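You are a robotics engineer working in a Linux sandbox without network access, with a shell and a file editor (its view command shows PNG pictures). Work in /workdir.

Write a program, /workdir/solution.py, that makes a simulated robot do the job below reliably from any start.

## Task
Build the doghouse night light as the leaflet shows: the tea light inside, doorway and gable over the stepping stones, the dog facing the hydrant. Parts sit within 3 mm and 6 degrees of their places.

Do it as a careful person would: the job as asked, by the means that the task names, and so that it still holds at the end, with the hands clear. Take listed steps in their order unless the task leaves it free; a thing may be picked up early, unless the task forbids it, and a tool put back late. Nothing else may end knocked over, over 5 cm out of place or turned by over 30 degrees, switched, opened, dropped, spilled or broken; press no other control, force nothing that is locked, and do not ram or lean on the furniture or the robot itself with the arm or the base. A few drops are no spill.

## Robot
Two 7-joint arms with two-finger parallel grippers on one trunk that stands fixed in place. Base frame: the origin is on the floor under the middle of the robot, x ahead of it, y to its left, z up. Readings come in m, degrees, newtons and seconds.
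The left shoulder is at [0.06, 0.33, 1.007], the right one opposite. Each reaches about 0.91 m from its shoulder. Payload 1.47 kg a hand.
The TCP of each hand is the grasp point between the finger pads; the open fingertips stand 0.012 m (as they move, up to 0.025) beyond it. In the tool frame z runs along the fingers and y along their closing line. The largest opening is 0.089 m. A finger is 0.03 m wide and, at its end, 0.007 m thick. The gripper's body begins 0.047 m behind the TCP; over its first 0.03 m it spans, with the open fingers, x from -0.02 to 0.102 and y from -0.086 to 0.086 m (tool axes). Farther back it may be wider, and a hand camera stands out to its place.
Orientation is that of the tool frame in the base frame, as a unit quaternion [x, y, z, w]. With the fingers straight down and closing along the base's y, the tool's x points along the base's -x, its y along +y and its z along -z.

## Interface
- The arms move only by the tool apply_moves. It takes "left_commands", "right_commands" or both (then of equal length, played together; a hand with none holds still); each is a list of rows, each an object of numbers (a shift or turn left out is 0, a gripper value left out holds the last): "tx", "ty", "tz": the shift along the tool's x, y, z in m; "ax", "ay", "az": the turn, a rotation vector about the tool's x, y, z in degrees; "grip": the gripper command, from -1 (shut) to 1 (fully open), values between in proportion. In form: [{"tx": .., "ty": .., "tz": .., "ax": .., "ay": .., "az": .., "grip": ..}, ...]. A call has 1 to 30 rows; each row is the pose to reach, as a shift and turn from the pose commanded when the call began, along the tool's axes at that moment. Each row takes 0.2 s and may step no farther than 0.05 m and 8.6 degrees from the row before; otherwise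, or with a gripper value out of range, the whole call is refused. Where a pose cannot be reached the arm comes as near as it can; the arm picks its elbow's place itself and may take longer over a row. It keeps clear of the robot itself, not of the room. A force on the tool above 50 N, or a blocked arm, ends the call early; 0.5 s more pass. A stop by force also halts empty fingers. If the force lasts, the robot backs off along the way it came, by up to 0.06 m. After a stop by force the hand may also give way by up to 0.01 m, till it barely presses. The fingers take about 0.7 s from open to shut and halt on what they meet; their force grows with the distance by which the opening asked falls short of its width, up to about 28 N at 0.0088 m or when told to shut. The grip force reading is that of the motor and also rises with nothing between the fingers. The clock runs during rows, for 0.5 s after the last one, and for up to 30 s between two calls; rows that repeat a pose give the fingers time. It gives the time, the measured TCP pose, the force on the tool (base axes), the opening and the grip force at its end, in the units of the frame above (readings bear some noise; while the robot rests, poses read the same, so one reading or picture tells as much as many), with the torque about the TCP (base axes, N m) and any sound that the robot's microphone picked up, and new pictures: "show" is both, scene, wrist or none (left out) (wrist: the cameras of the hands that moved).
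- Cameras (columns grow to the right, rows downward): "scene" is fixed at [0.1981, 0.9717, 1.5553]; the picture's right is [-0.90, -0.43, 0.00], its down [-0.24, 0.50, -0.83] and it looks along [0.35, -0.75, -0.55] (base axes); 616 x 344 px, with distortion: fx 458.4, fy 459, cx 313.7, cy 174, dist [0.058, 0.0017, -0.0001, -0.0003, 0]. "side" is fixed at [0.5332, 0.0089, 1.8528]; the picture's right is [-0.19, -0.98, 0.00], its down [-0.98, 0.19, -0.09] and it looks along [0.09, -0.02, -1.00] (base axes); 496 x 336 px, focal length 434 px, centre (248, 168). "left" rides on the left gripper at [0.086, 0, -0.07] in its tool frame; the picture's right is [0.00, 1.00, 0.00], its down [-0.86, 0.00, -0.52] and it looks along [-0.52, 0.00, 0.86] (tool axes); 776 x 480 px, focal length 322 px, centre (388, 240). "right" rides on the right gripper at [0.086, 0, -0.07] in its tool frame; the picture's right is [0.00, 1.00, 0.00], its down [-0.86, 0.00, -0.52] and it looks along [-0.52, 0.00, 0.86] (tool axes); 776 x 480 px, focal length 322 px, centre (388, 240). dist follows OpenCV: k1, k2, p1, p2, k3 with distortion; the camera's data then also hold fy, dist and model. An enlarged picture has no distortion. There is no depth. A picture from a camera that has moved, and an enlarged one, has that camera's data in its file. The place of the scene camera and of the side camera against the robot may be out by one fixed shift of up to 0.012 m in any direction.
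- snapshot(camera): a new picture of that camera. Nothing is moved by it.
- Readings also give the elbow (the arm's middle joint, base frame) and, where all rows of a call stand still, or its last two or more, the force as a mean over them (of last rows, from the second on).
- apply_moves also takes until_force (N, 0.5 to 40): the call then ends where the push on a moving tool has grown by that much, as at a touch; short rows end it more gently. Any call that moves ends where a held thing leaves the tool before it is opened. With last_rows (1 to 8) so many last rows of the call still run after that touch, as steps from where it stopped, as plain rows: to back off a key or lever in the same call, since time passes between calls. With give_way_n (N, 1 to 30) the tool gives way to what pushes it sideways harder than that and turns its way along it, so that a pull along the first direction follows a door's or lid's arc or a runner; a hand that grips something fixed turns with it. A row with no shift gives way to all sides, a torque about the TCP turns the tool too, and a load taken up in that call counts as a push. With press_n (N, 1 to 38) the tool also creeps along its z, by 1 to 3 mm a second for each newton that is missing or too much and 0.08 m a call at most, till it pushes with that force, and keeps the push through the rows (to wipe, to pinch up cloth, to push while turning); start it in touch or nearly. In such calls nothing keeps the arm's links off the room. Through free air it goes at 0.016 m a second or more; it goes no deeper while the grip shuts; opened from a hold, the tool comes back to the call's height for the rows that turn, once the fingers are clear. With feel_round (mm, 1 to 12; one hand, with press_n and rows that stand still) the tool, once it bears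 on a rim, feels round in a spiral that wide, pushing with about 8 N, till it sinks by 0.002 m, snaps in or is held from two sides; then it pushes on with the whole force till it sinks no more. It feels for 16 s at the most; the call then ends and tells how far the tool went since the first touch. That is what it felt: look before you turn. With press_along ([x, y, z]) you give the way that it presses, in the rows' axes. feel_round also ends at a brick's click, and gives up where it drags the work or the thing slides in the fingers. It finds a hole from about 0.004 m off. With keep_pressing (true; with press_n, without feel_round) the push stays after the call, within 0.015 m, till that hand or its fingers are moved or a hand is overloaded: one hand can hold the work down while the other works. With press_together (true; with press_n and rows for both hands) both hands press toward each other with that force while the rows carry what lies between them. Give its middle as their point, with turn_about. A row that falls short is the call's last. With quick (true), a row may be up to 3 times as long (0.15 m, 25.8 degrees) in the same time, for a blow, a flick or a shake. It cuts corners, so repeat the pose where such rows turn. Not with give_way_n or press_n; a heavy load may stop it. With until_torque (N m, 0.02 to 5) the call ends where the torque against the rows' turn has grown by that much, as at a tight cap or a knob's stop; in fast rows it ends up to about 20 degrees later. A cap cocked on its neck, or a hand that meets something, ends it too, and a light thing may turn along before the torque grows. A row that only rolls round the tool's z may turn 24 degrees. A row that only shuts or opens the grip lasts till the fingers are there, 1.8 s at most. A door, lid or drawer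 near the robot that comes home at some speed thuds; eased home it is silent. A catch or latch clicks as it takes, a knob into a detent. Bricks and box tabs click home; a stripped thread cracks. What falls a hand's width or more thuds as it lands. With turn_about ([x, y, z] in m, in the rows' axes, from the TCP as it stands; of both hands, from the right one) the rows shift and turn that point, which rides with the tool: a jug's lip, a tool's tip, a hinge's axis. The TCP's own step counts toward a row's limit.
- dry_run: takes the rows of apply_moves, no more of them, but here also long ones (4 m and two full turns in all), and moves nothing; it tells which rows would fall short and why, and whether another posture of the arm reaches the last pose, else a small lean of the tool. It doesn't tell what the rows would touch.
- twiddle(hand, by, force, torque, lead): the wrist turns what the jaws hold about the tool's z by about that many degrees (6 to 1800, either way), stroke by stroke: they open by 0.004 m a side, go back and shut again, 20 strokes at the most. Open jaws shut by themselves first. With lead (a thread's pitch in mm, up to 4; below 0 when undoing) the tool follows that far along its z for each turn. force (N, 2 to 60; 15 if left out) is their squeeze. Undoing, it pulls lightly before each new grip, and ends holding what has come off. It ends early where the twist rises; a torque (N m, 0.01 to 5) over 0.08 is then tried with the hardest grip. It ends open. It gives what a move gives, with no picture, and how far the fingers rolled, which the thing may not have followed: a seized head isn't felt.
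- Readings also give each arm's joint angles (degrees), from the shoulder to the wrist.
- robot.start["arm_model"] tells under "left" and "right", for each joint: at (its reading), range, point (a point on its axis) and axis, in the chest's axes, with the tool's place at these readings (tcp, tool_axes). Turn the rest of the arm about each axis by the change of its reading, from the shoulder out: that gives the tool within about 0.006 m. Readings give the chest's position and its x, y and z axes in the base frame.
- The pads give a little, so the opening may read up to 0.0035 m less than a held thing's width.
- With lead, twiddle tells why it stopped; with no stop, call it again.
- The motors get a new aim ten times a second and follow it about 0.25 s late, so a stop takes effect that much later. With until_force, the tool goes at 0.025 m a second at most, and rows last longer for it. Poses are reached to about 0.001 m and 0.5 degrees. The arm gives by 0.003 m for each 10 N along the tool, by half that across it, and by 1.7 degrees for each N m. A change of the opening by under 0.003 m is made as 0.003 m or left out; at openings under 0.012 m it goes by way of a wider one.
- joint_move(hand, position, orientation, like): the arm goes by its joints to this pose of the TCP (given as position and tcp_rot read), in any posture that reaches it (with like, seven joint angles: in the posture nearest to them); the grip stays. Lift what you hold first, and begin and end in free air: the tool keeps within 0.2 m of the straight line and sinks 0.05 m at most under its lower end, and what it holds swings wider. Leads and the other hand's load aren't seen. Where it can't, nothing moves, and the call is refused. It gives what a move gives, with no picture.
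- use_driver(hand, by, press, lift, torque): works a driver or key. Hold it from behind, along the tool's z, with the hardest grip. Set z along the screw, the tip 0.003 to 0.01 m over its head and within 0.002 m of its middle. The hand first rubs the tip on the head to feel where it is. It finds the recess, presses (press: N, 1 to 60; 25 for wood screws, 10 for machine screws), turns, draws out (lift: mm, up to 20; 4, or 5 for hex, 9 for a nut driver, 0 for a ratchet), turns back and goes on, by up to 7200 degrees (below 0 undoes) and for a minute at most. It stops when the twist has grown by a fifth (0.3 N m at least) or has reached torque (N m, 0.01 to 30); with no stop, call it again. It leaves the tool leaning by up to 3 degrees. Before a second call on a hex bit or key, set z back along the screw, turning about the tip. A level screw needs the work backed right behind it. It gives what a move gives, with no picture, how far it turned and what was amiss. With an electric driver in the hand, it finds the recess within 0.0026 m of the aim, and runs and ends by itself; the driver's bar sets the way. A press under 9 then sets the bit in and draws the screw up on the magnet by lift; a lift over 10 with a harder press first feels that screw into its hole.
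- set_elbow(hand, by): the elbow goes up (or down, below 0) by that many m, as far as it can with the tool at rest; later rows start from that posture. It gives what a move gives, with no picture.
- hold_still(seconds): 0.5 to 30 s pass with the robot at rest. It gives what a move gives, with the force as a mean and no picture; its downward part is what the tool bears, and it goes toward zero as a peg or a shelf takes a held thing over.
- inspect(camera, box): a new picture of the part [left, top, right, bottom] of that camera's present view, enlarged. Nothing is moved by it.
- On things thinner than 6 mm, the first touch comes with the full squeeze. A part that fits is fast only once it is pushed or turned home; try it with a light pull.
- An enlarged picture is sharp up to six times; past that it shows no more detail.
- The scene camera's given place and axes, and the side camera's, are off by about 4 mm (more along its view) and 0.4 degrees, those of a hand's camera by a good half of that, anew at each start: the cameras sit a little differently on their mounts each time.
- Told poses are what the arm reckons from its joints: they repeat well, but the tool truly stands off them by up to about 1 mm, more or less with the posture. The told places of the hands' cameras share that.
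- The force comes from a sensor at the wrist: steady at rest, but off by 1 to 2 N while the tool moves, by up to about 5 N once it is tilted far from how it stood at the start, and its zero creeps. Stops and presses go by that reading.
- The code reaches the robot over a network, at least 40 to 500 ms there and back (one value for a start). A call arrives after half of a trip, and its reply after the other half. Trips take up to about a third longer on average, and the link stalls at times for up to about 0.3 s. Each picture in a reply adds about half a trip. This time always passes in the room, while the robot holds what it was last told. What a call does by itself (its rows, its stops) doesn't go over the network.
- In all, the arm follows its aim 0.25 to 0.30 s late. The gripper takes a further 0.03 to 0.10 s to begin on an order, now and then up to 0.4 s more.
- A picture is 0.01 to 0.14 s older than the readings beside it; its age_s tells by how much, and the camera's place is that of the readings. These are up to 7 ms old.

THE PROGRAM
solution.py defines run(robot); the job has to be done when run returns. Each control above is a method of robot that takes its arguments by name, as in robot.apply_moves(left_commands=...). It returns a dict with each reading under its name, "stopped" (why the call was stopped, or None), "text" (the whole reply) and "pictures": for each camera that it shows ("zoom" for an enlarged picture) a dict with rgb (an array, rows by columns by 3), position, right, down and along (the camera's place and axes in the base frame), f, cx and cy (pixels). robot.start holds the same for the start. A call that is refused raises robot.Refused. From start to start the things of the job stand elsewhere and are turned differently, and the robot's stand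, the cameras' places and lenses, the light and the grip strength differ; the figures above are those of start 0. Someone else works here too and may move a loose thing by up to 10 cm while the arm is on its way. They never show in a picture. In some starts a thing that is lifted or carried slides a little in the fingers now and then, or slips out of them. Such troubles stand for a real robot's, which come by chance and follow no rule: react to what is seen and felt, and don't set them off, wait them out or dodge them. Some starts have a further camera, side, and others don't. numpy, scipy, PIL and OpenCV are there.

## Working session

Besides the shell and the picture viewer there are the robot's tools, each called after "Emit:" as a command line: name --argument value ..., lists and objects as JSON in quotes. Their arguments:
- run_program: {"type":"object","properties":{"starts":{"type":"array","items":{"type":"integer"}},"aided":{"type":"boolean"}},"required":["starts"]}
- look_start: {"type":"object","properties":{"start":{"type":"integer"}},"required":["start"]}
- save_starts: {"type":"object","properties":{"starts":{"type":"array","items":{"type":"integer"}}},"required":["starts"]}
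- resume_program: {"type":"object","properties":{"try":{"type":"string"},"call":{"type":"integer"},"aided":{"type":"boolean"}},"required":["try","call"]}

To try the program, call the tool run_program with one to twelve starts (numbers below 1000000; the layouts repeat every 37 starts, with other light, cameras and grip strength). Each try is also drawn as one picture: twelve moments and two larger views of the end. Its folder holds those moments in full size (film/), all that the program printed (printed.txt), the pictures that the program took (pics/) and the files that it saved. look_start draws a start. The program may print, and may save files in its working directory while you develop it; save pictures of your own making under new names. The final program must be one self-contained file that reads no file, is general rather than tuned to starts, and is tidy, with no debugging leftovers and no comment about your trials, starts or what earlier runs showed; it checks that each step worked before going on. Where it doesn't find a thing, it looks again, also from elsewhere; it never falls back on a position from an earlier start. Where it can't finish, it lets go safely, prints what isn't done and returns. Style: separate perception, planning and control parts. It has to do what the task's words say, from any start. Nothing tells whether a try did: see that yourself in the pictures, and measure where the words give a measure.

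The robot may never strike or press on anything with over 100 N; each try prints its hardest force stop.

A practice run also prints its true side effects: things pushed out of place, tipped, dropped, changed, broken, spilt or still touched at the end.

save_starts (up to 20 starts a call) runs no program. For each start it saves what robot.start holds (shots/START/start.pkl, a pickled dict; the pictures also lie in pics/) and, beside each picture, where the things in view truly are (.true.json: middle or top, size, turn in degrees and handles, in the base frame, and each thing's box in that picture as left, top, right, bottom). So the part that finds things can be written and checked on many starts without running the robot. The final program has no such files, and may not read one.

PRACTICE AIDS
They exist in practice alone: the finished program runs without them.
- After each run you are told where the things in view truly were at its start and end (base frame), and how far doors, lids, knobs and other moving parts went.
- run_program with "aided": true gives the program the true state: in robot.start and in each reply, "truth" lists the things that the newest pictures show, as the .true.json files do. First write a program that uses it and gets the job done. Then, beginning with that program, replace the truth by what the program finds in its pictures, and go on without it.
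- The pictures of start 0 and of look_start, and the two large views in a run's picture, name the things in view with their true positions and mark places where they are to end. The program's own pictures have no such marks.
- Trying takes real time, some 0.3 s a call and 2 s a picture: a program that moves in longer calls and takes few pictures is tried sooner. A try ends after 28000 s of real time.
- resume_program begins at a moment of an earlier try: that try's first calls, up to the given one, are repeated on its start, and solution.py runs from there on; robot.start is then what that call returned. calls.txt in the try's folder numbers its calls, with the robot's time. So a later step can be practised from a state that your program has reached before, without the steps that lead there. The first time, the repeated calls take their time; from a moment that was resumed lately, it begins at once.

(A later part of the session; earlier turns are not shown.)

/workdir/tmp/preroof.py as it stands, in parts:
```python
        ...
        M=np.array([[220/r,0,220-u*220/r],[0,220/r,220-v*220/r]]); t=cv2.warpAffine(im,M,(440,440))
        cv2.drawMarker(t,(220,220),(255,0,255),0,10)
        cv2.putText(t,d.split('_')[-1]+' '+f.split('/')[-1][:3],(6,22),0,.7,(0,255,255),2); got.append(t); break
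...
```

View /workdir/tmp/e1.png

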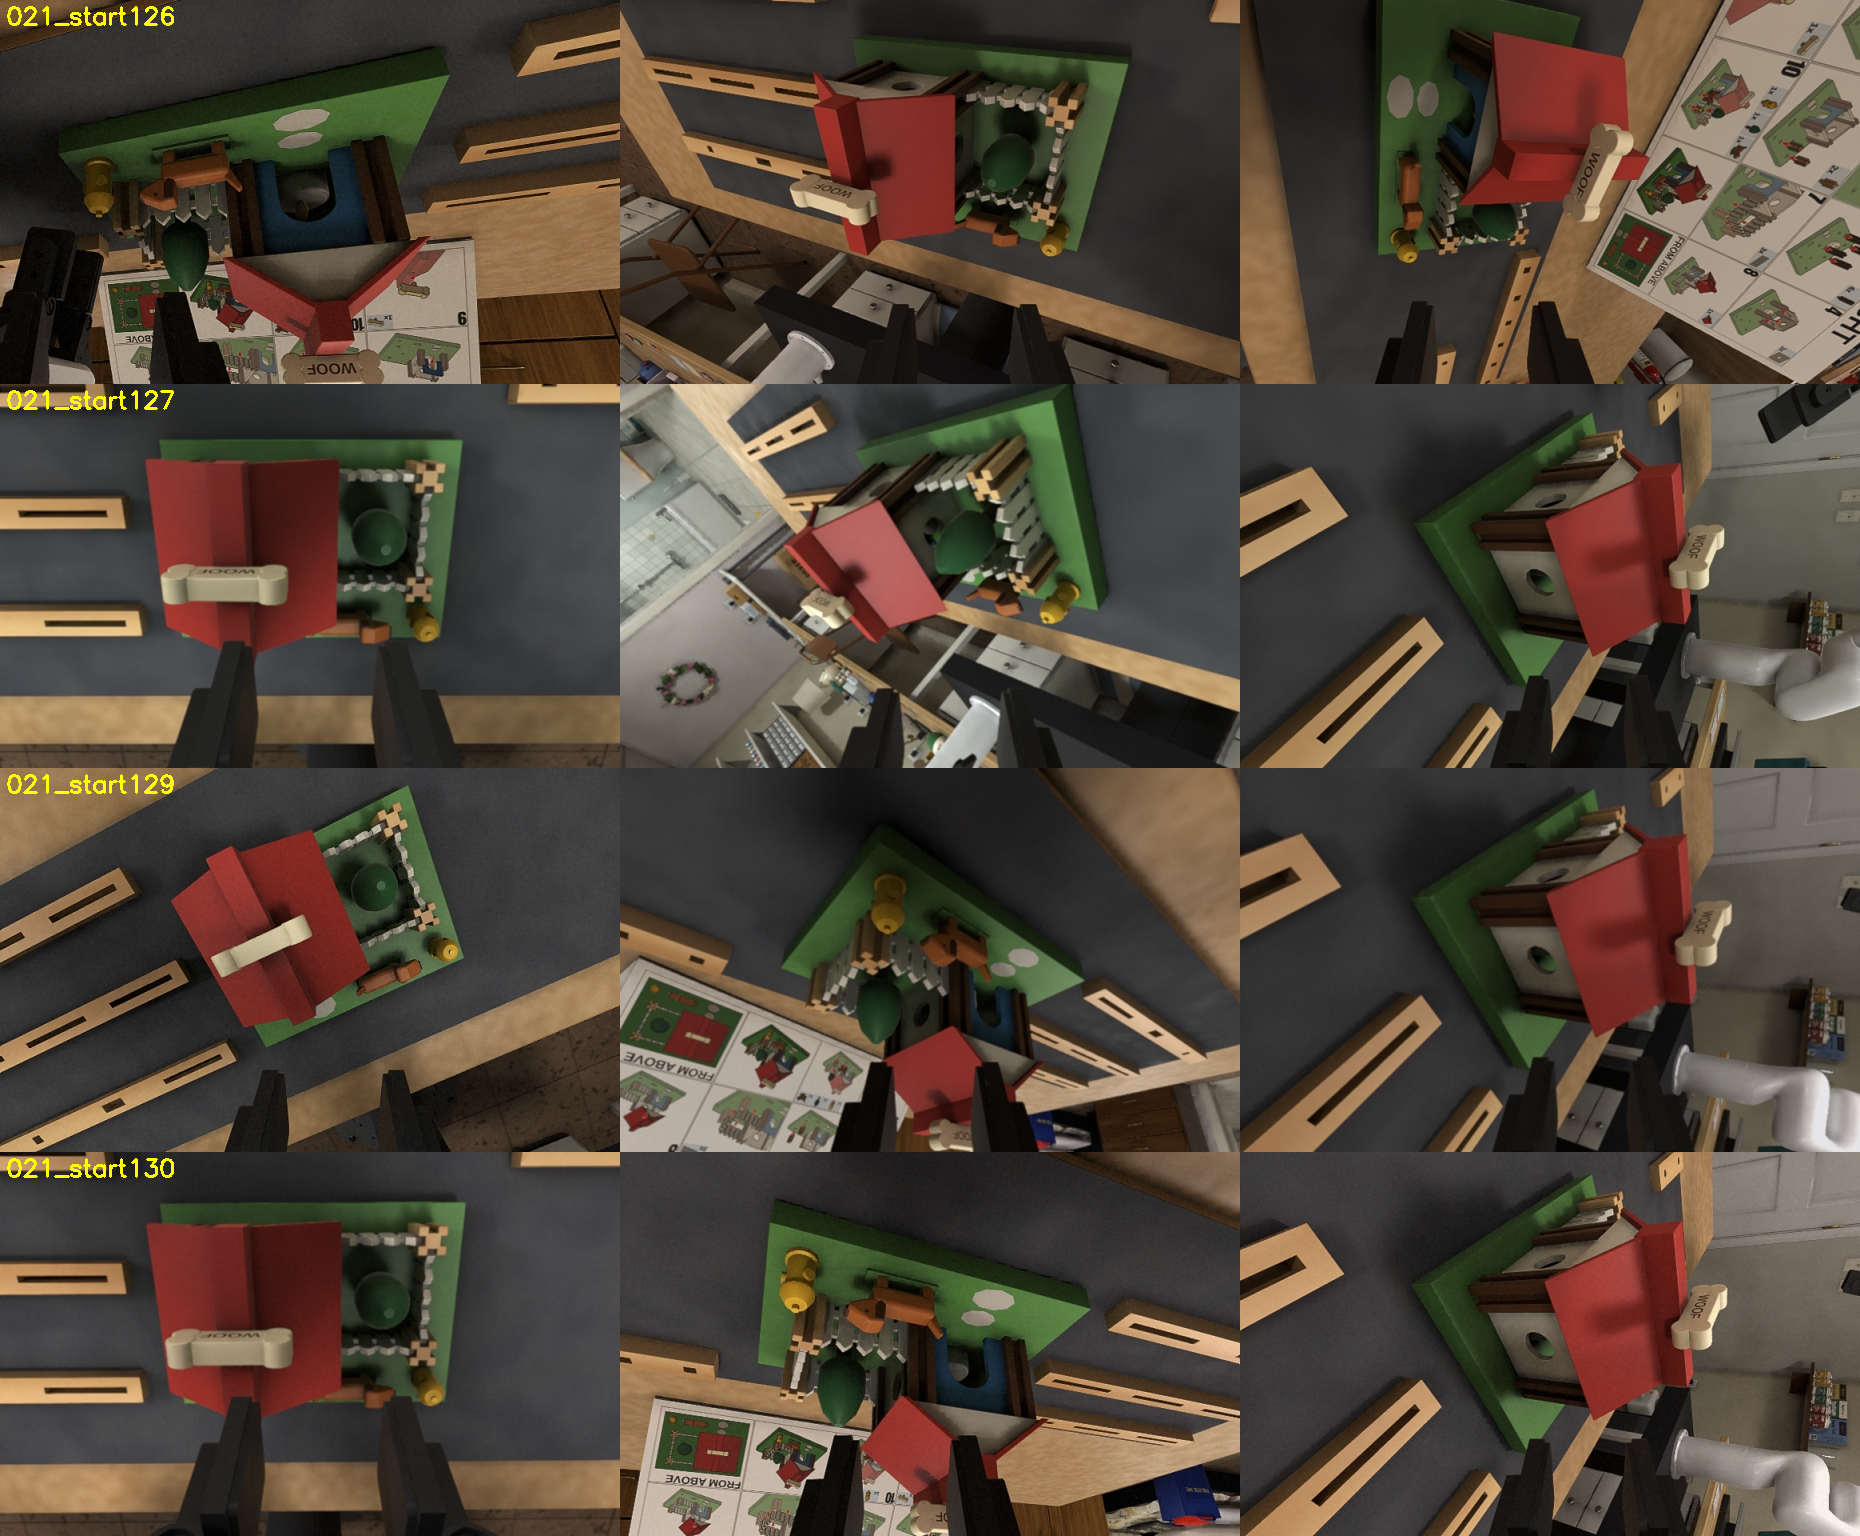

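View /workdir/tmp/e2.png

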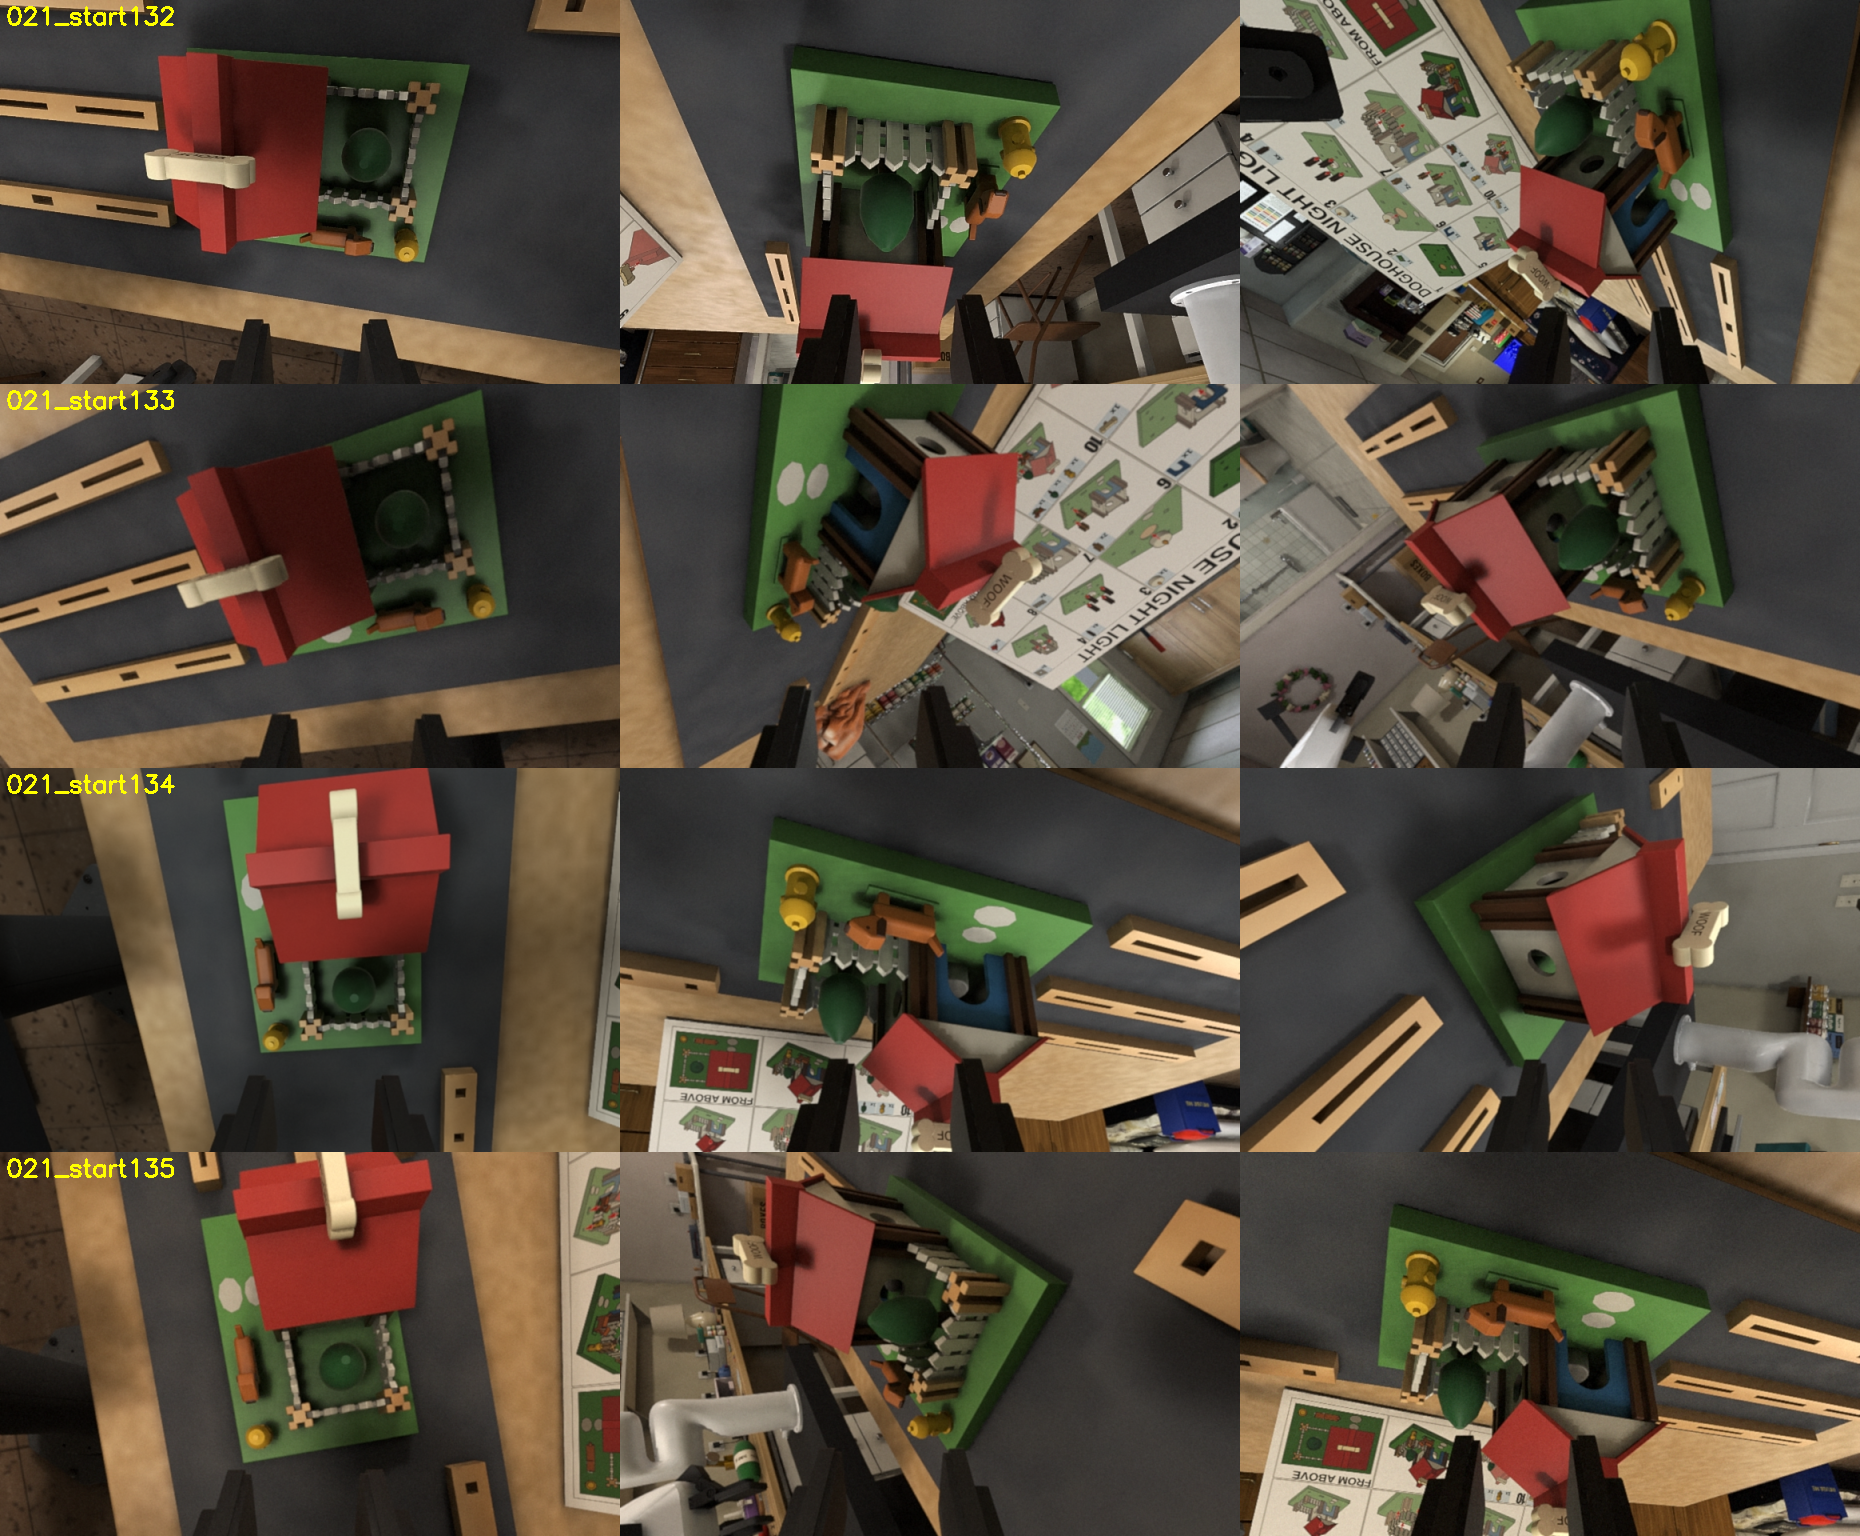

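View /workdir/tmp/p1.png

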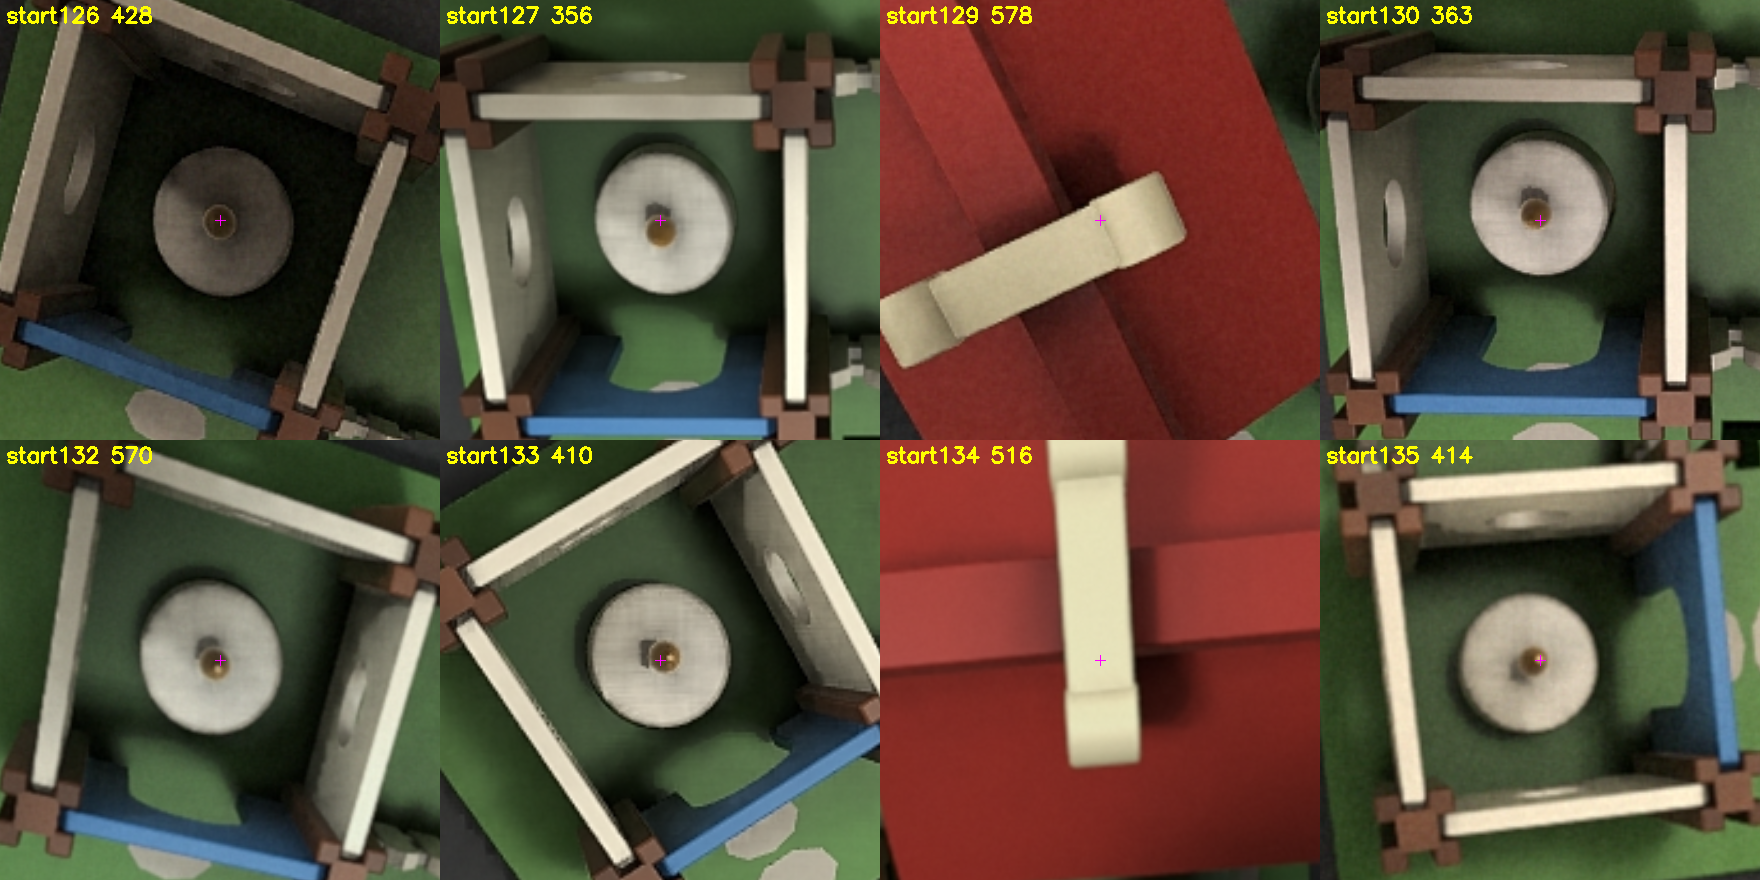

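```bash
cd /workdir && sed -i 's/^        cv2.drawMarker/        tf=t.astype(float)\n        if np.mean(tf[...,2]>2*tf[...,1]+10)>0.25: continue\n        cv2.drawMarker/' tmp/preroof.py && python3 tmp/preroof.py tmp/p1.png runs/021_start129:0.6478,0.0075 runs/021_start134:0.5975,0.057 && python3 tmp/lint.py; md5sum solution.py; grep -n "#" solution.py | grep -v "=====" | head -40
```

```text
undefined set()
64bd9a35cbfe36b880b02c4e8a74eecc  solution.py
23:# Geometry
104:# Shapes: unions of convex pieces, written down in millimetres
282:# The kit. Plate and tray have their origin in the middle of the house, level with
283:# the plate's top; the stepping stones lie toward -x. A part has its origin where
284:# it is seated, and z up.
525:# The leaflet's steps: the kind of part, its pose on the plate, and how far (mm) it slides in.
539:# The parts that come standing in the tray's racks; and, in the form of the steps, all seats in the racks.
556:# Perception: fitting shapes to the edges in pictures
753:# Perception: finding things by their colours
756:# log(red / green), log(blue / green), mean log brightness, and how widely the brightness varies
1132:# Perception: what is known of the table
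1431:# The robot's own shape and kinematics
1565:# Planning: clearance, paths and viewpoints
1734:# Planning: grips, and the way of a part to its seat
1741:PADS = 15 * MM  # how far the pads' hold lies beyond the TCP
1742:SKIM = 0.8 * MM  # by so much the fingers may come nearer to what lies below them
2092:# Control: one arm with its gripper and its camera
2242:# Control: the two arms in the room
2356:# Control: looking for the parts
2361:# Stretches of the table (mm on the tray), the arm that looks at each, and from how many sides.
2473:# Control: building
```

View /workdir/tmp/p1.png

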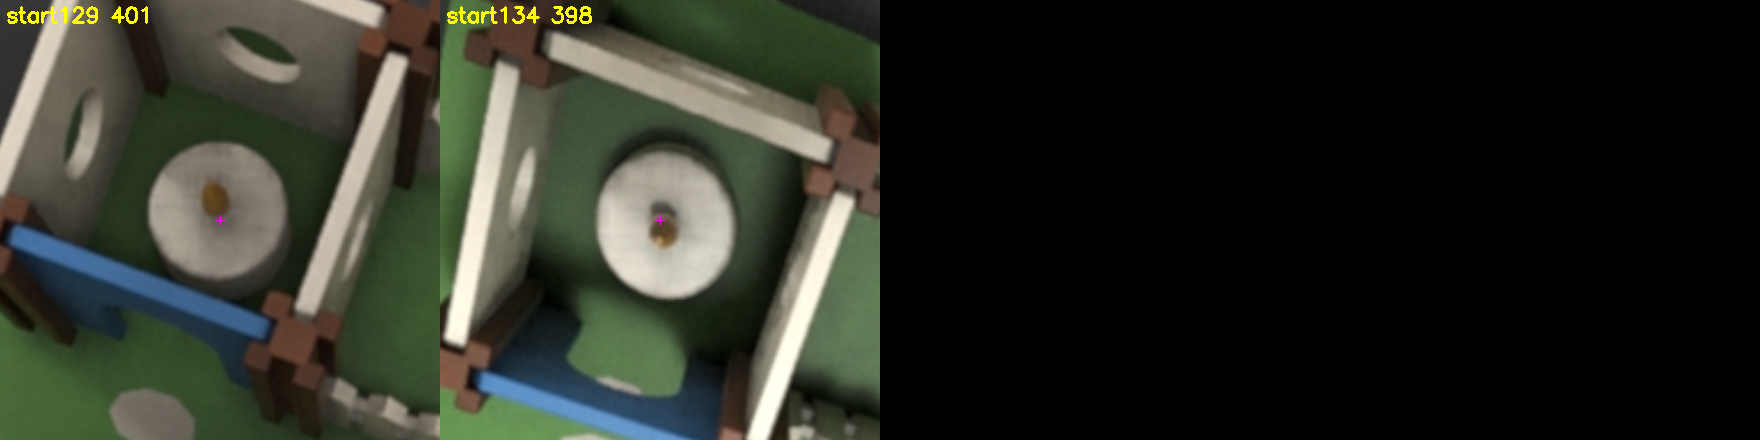

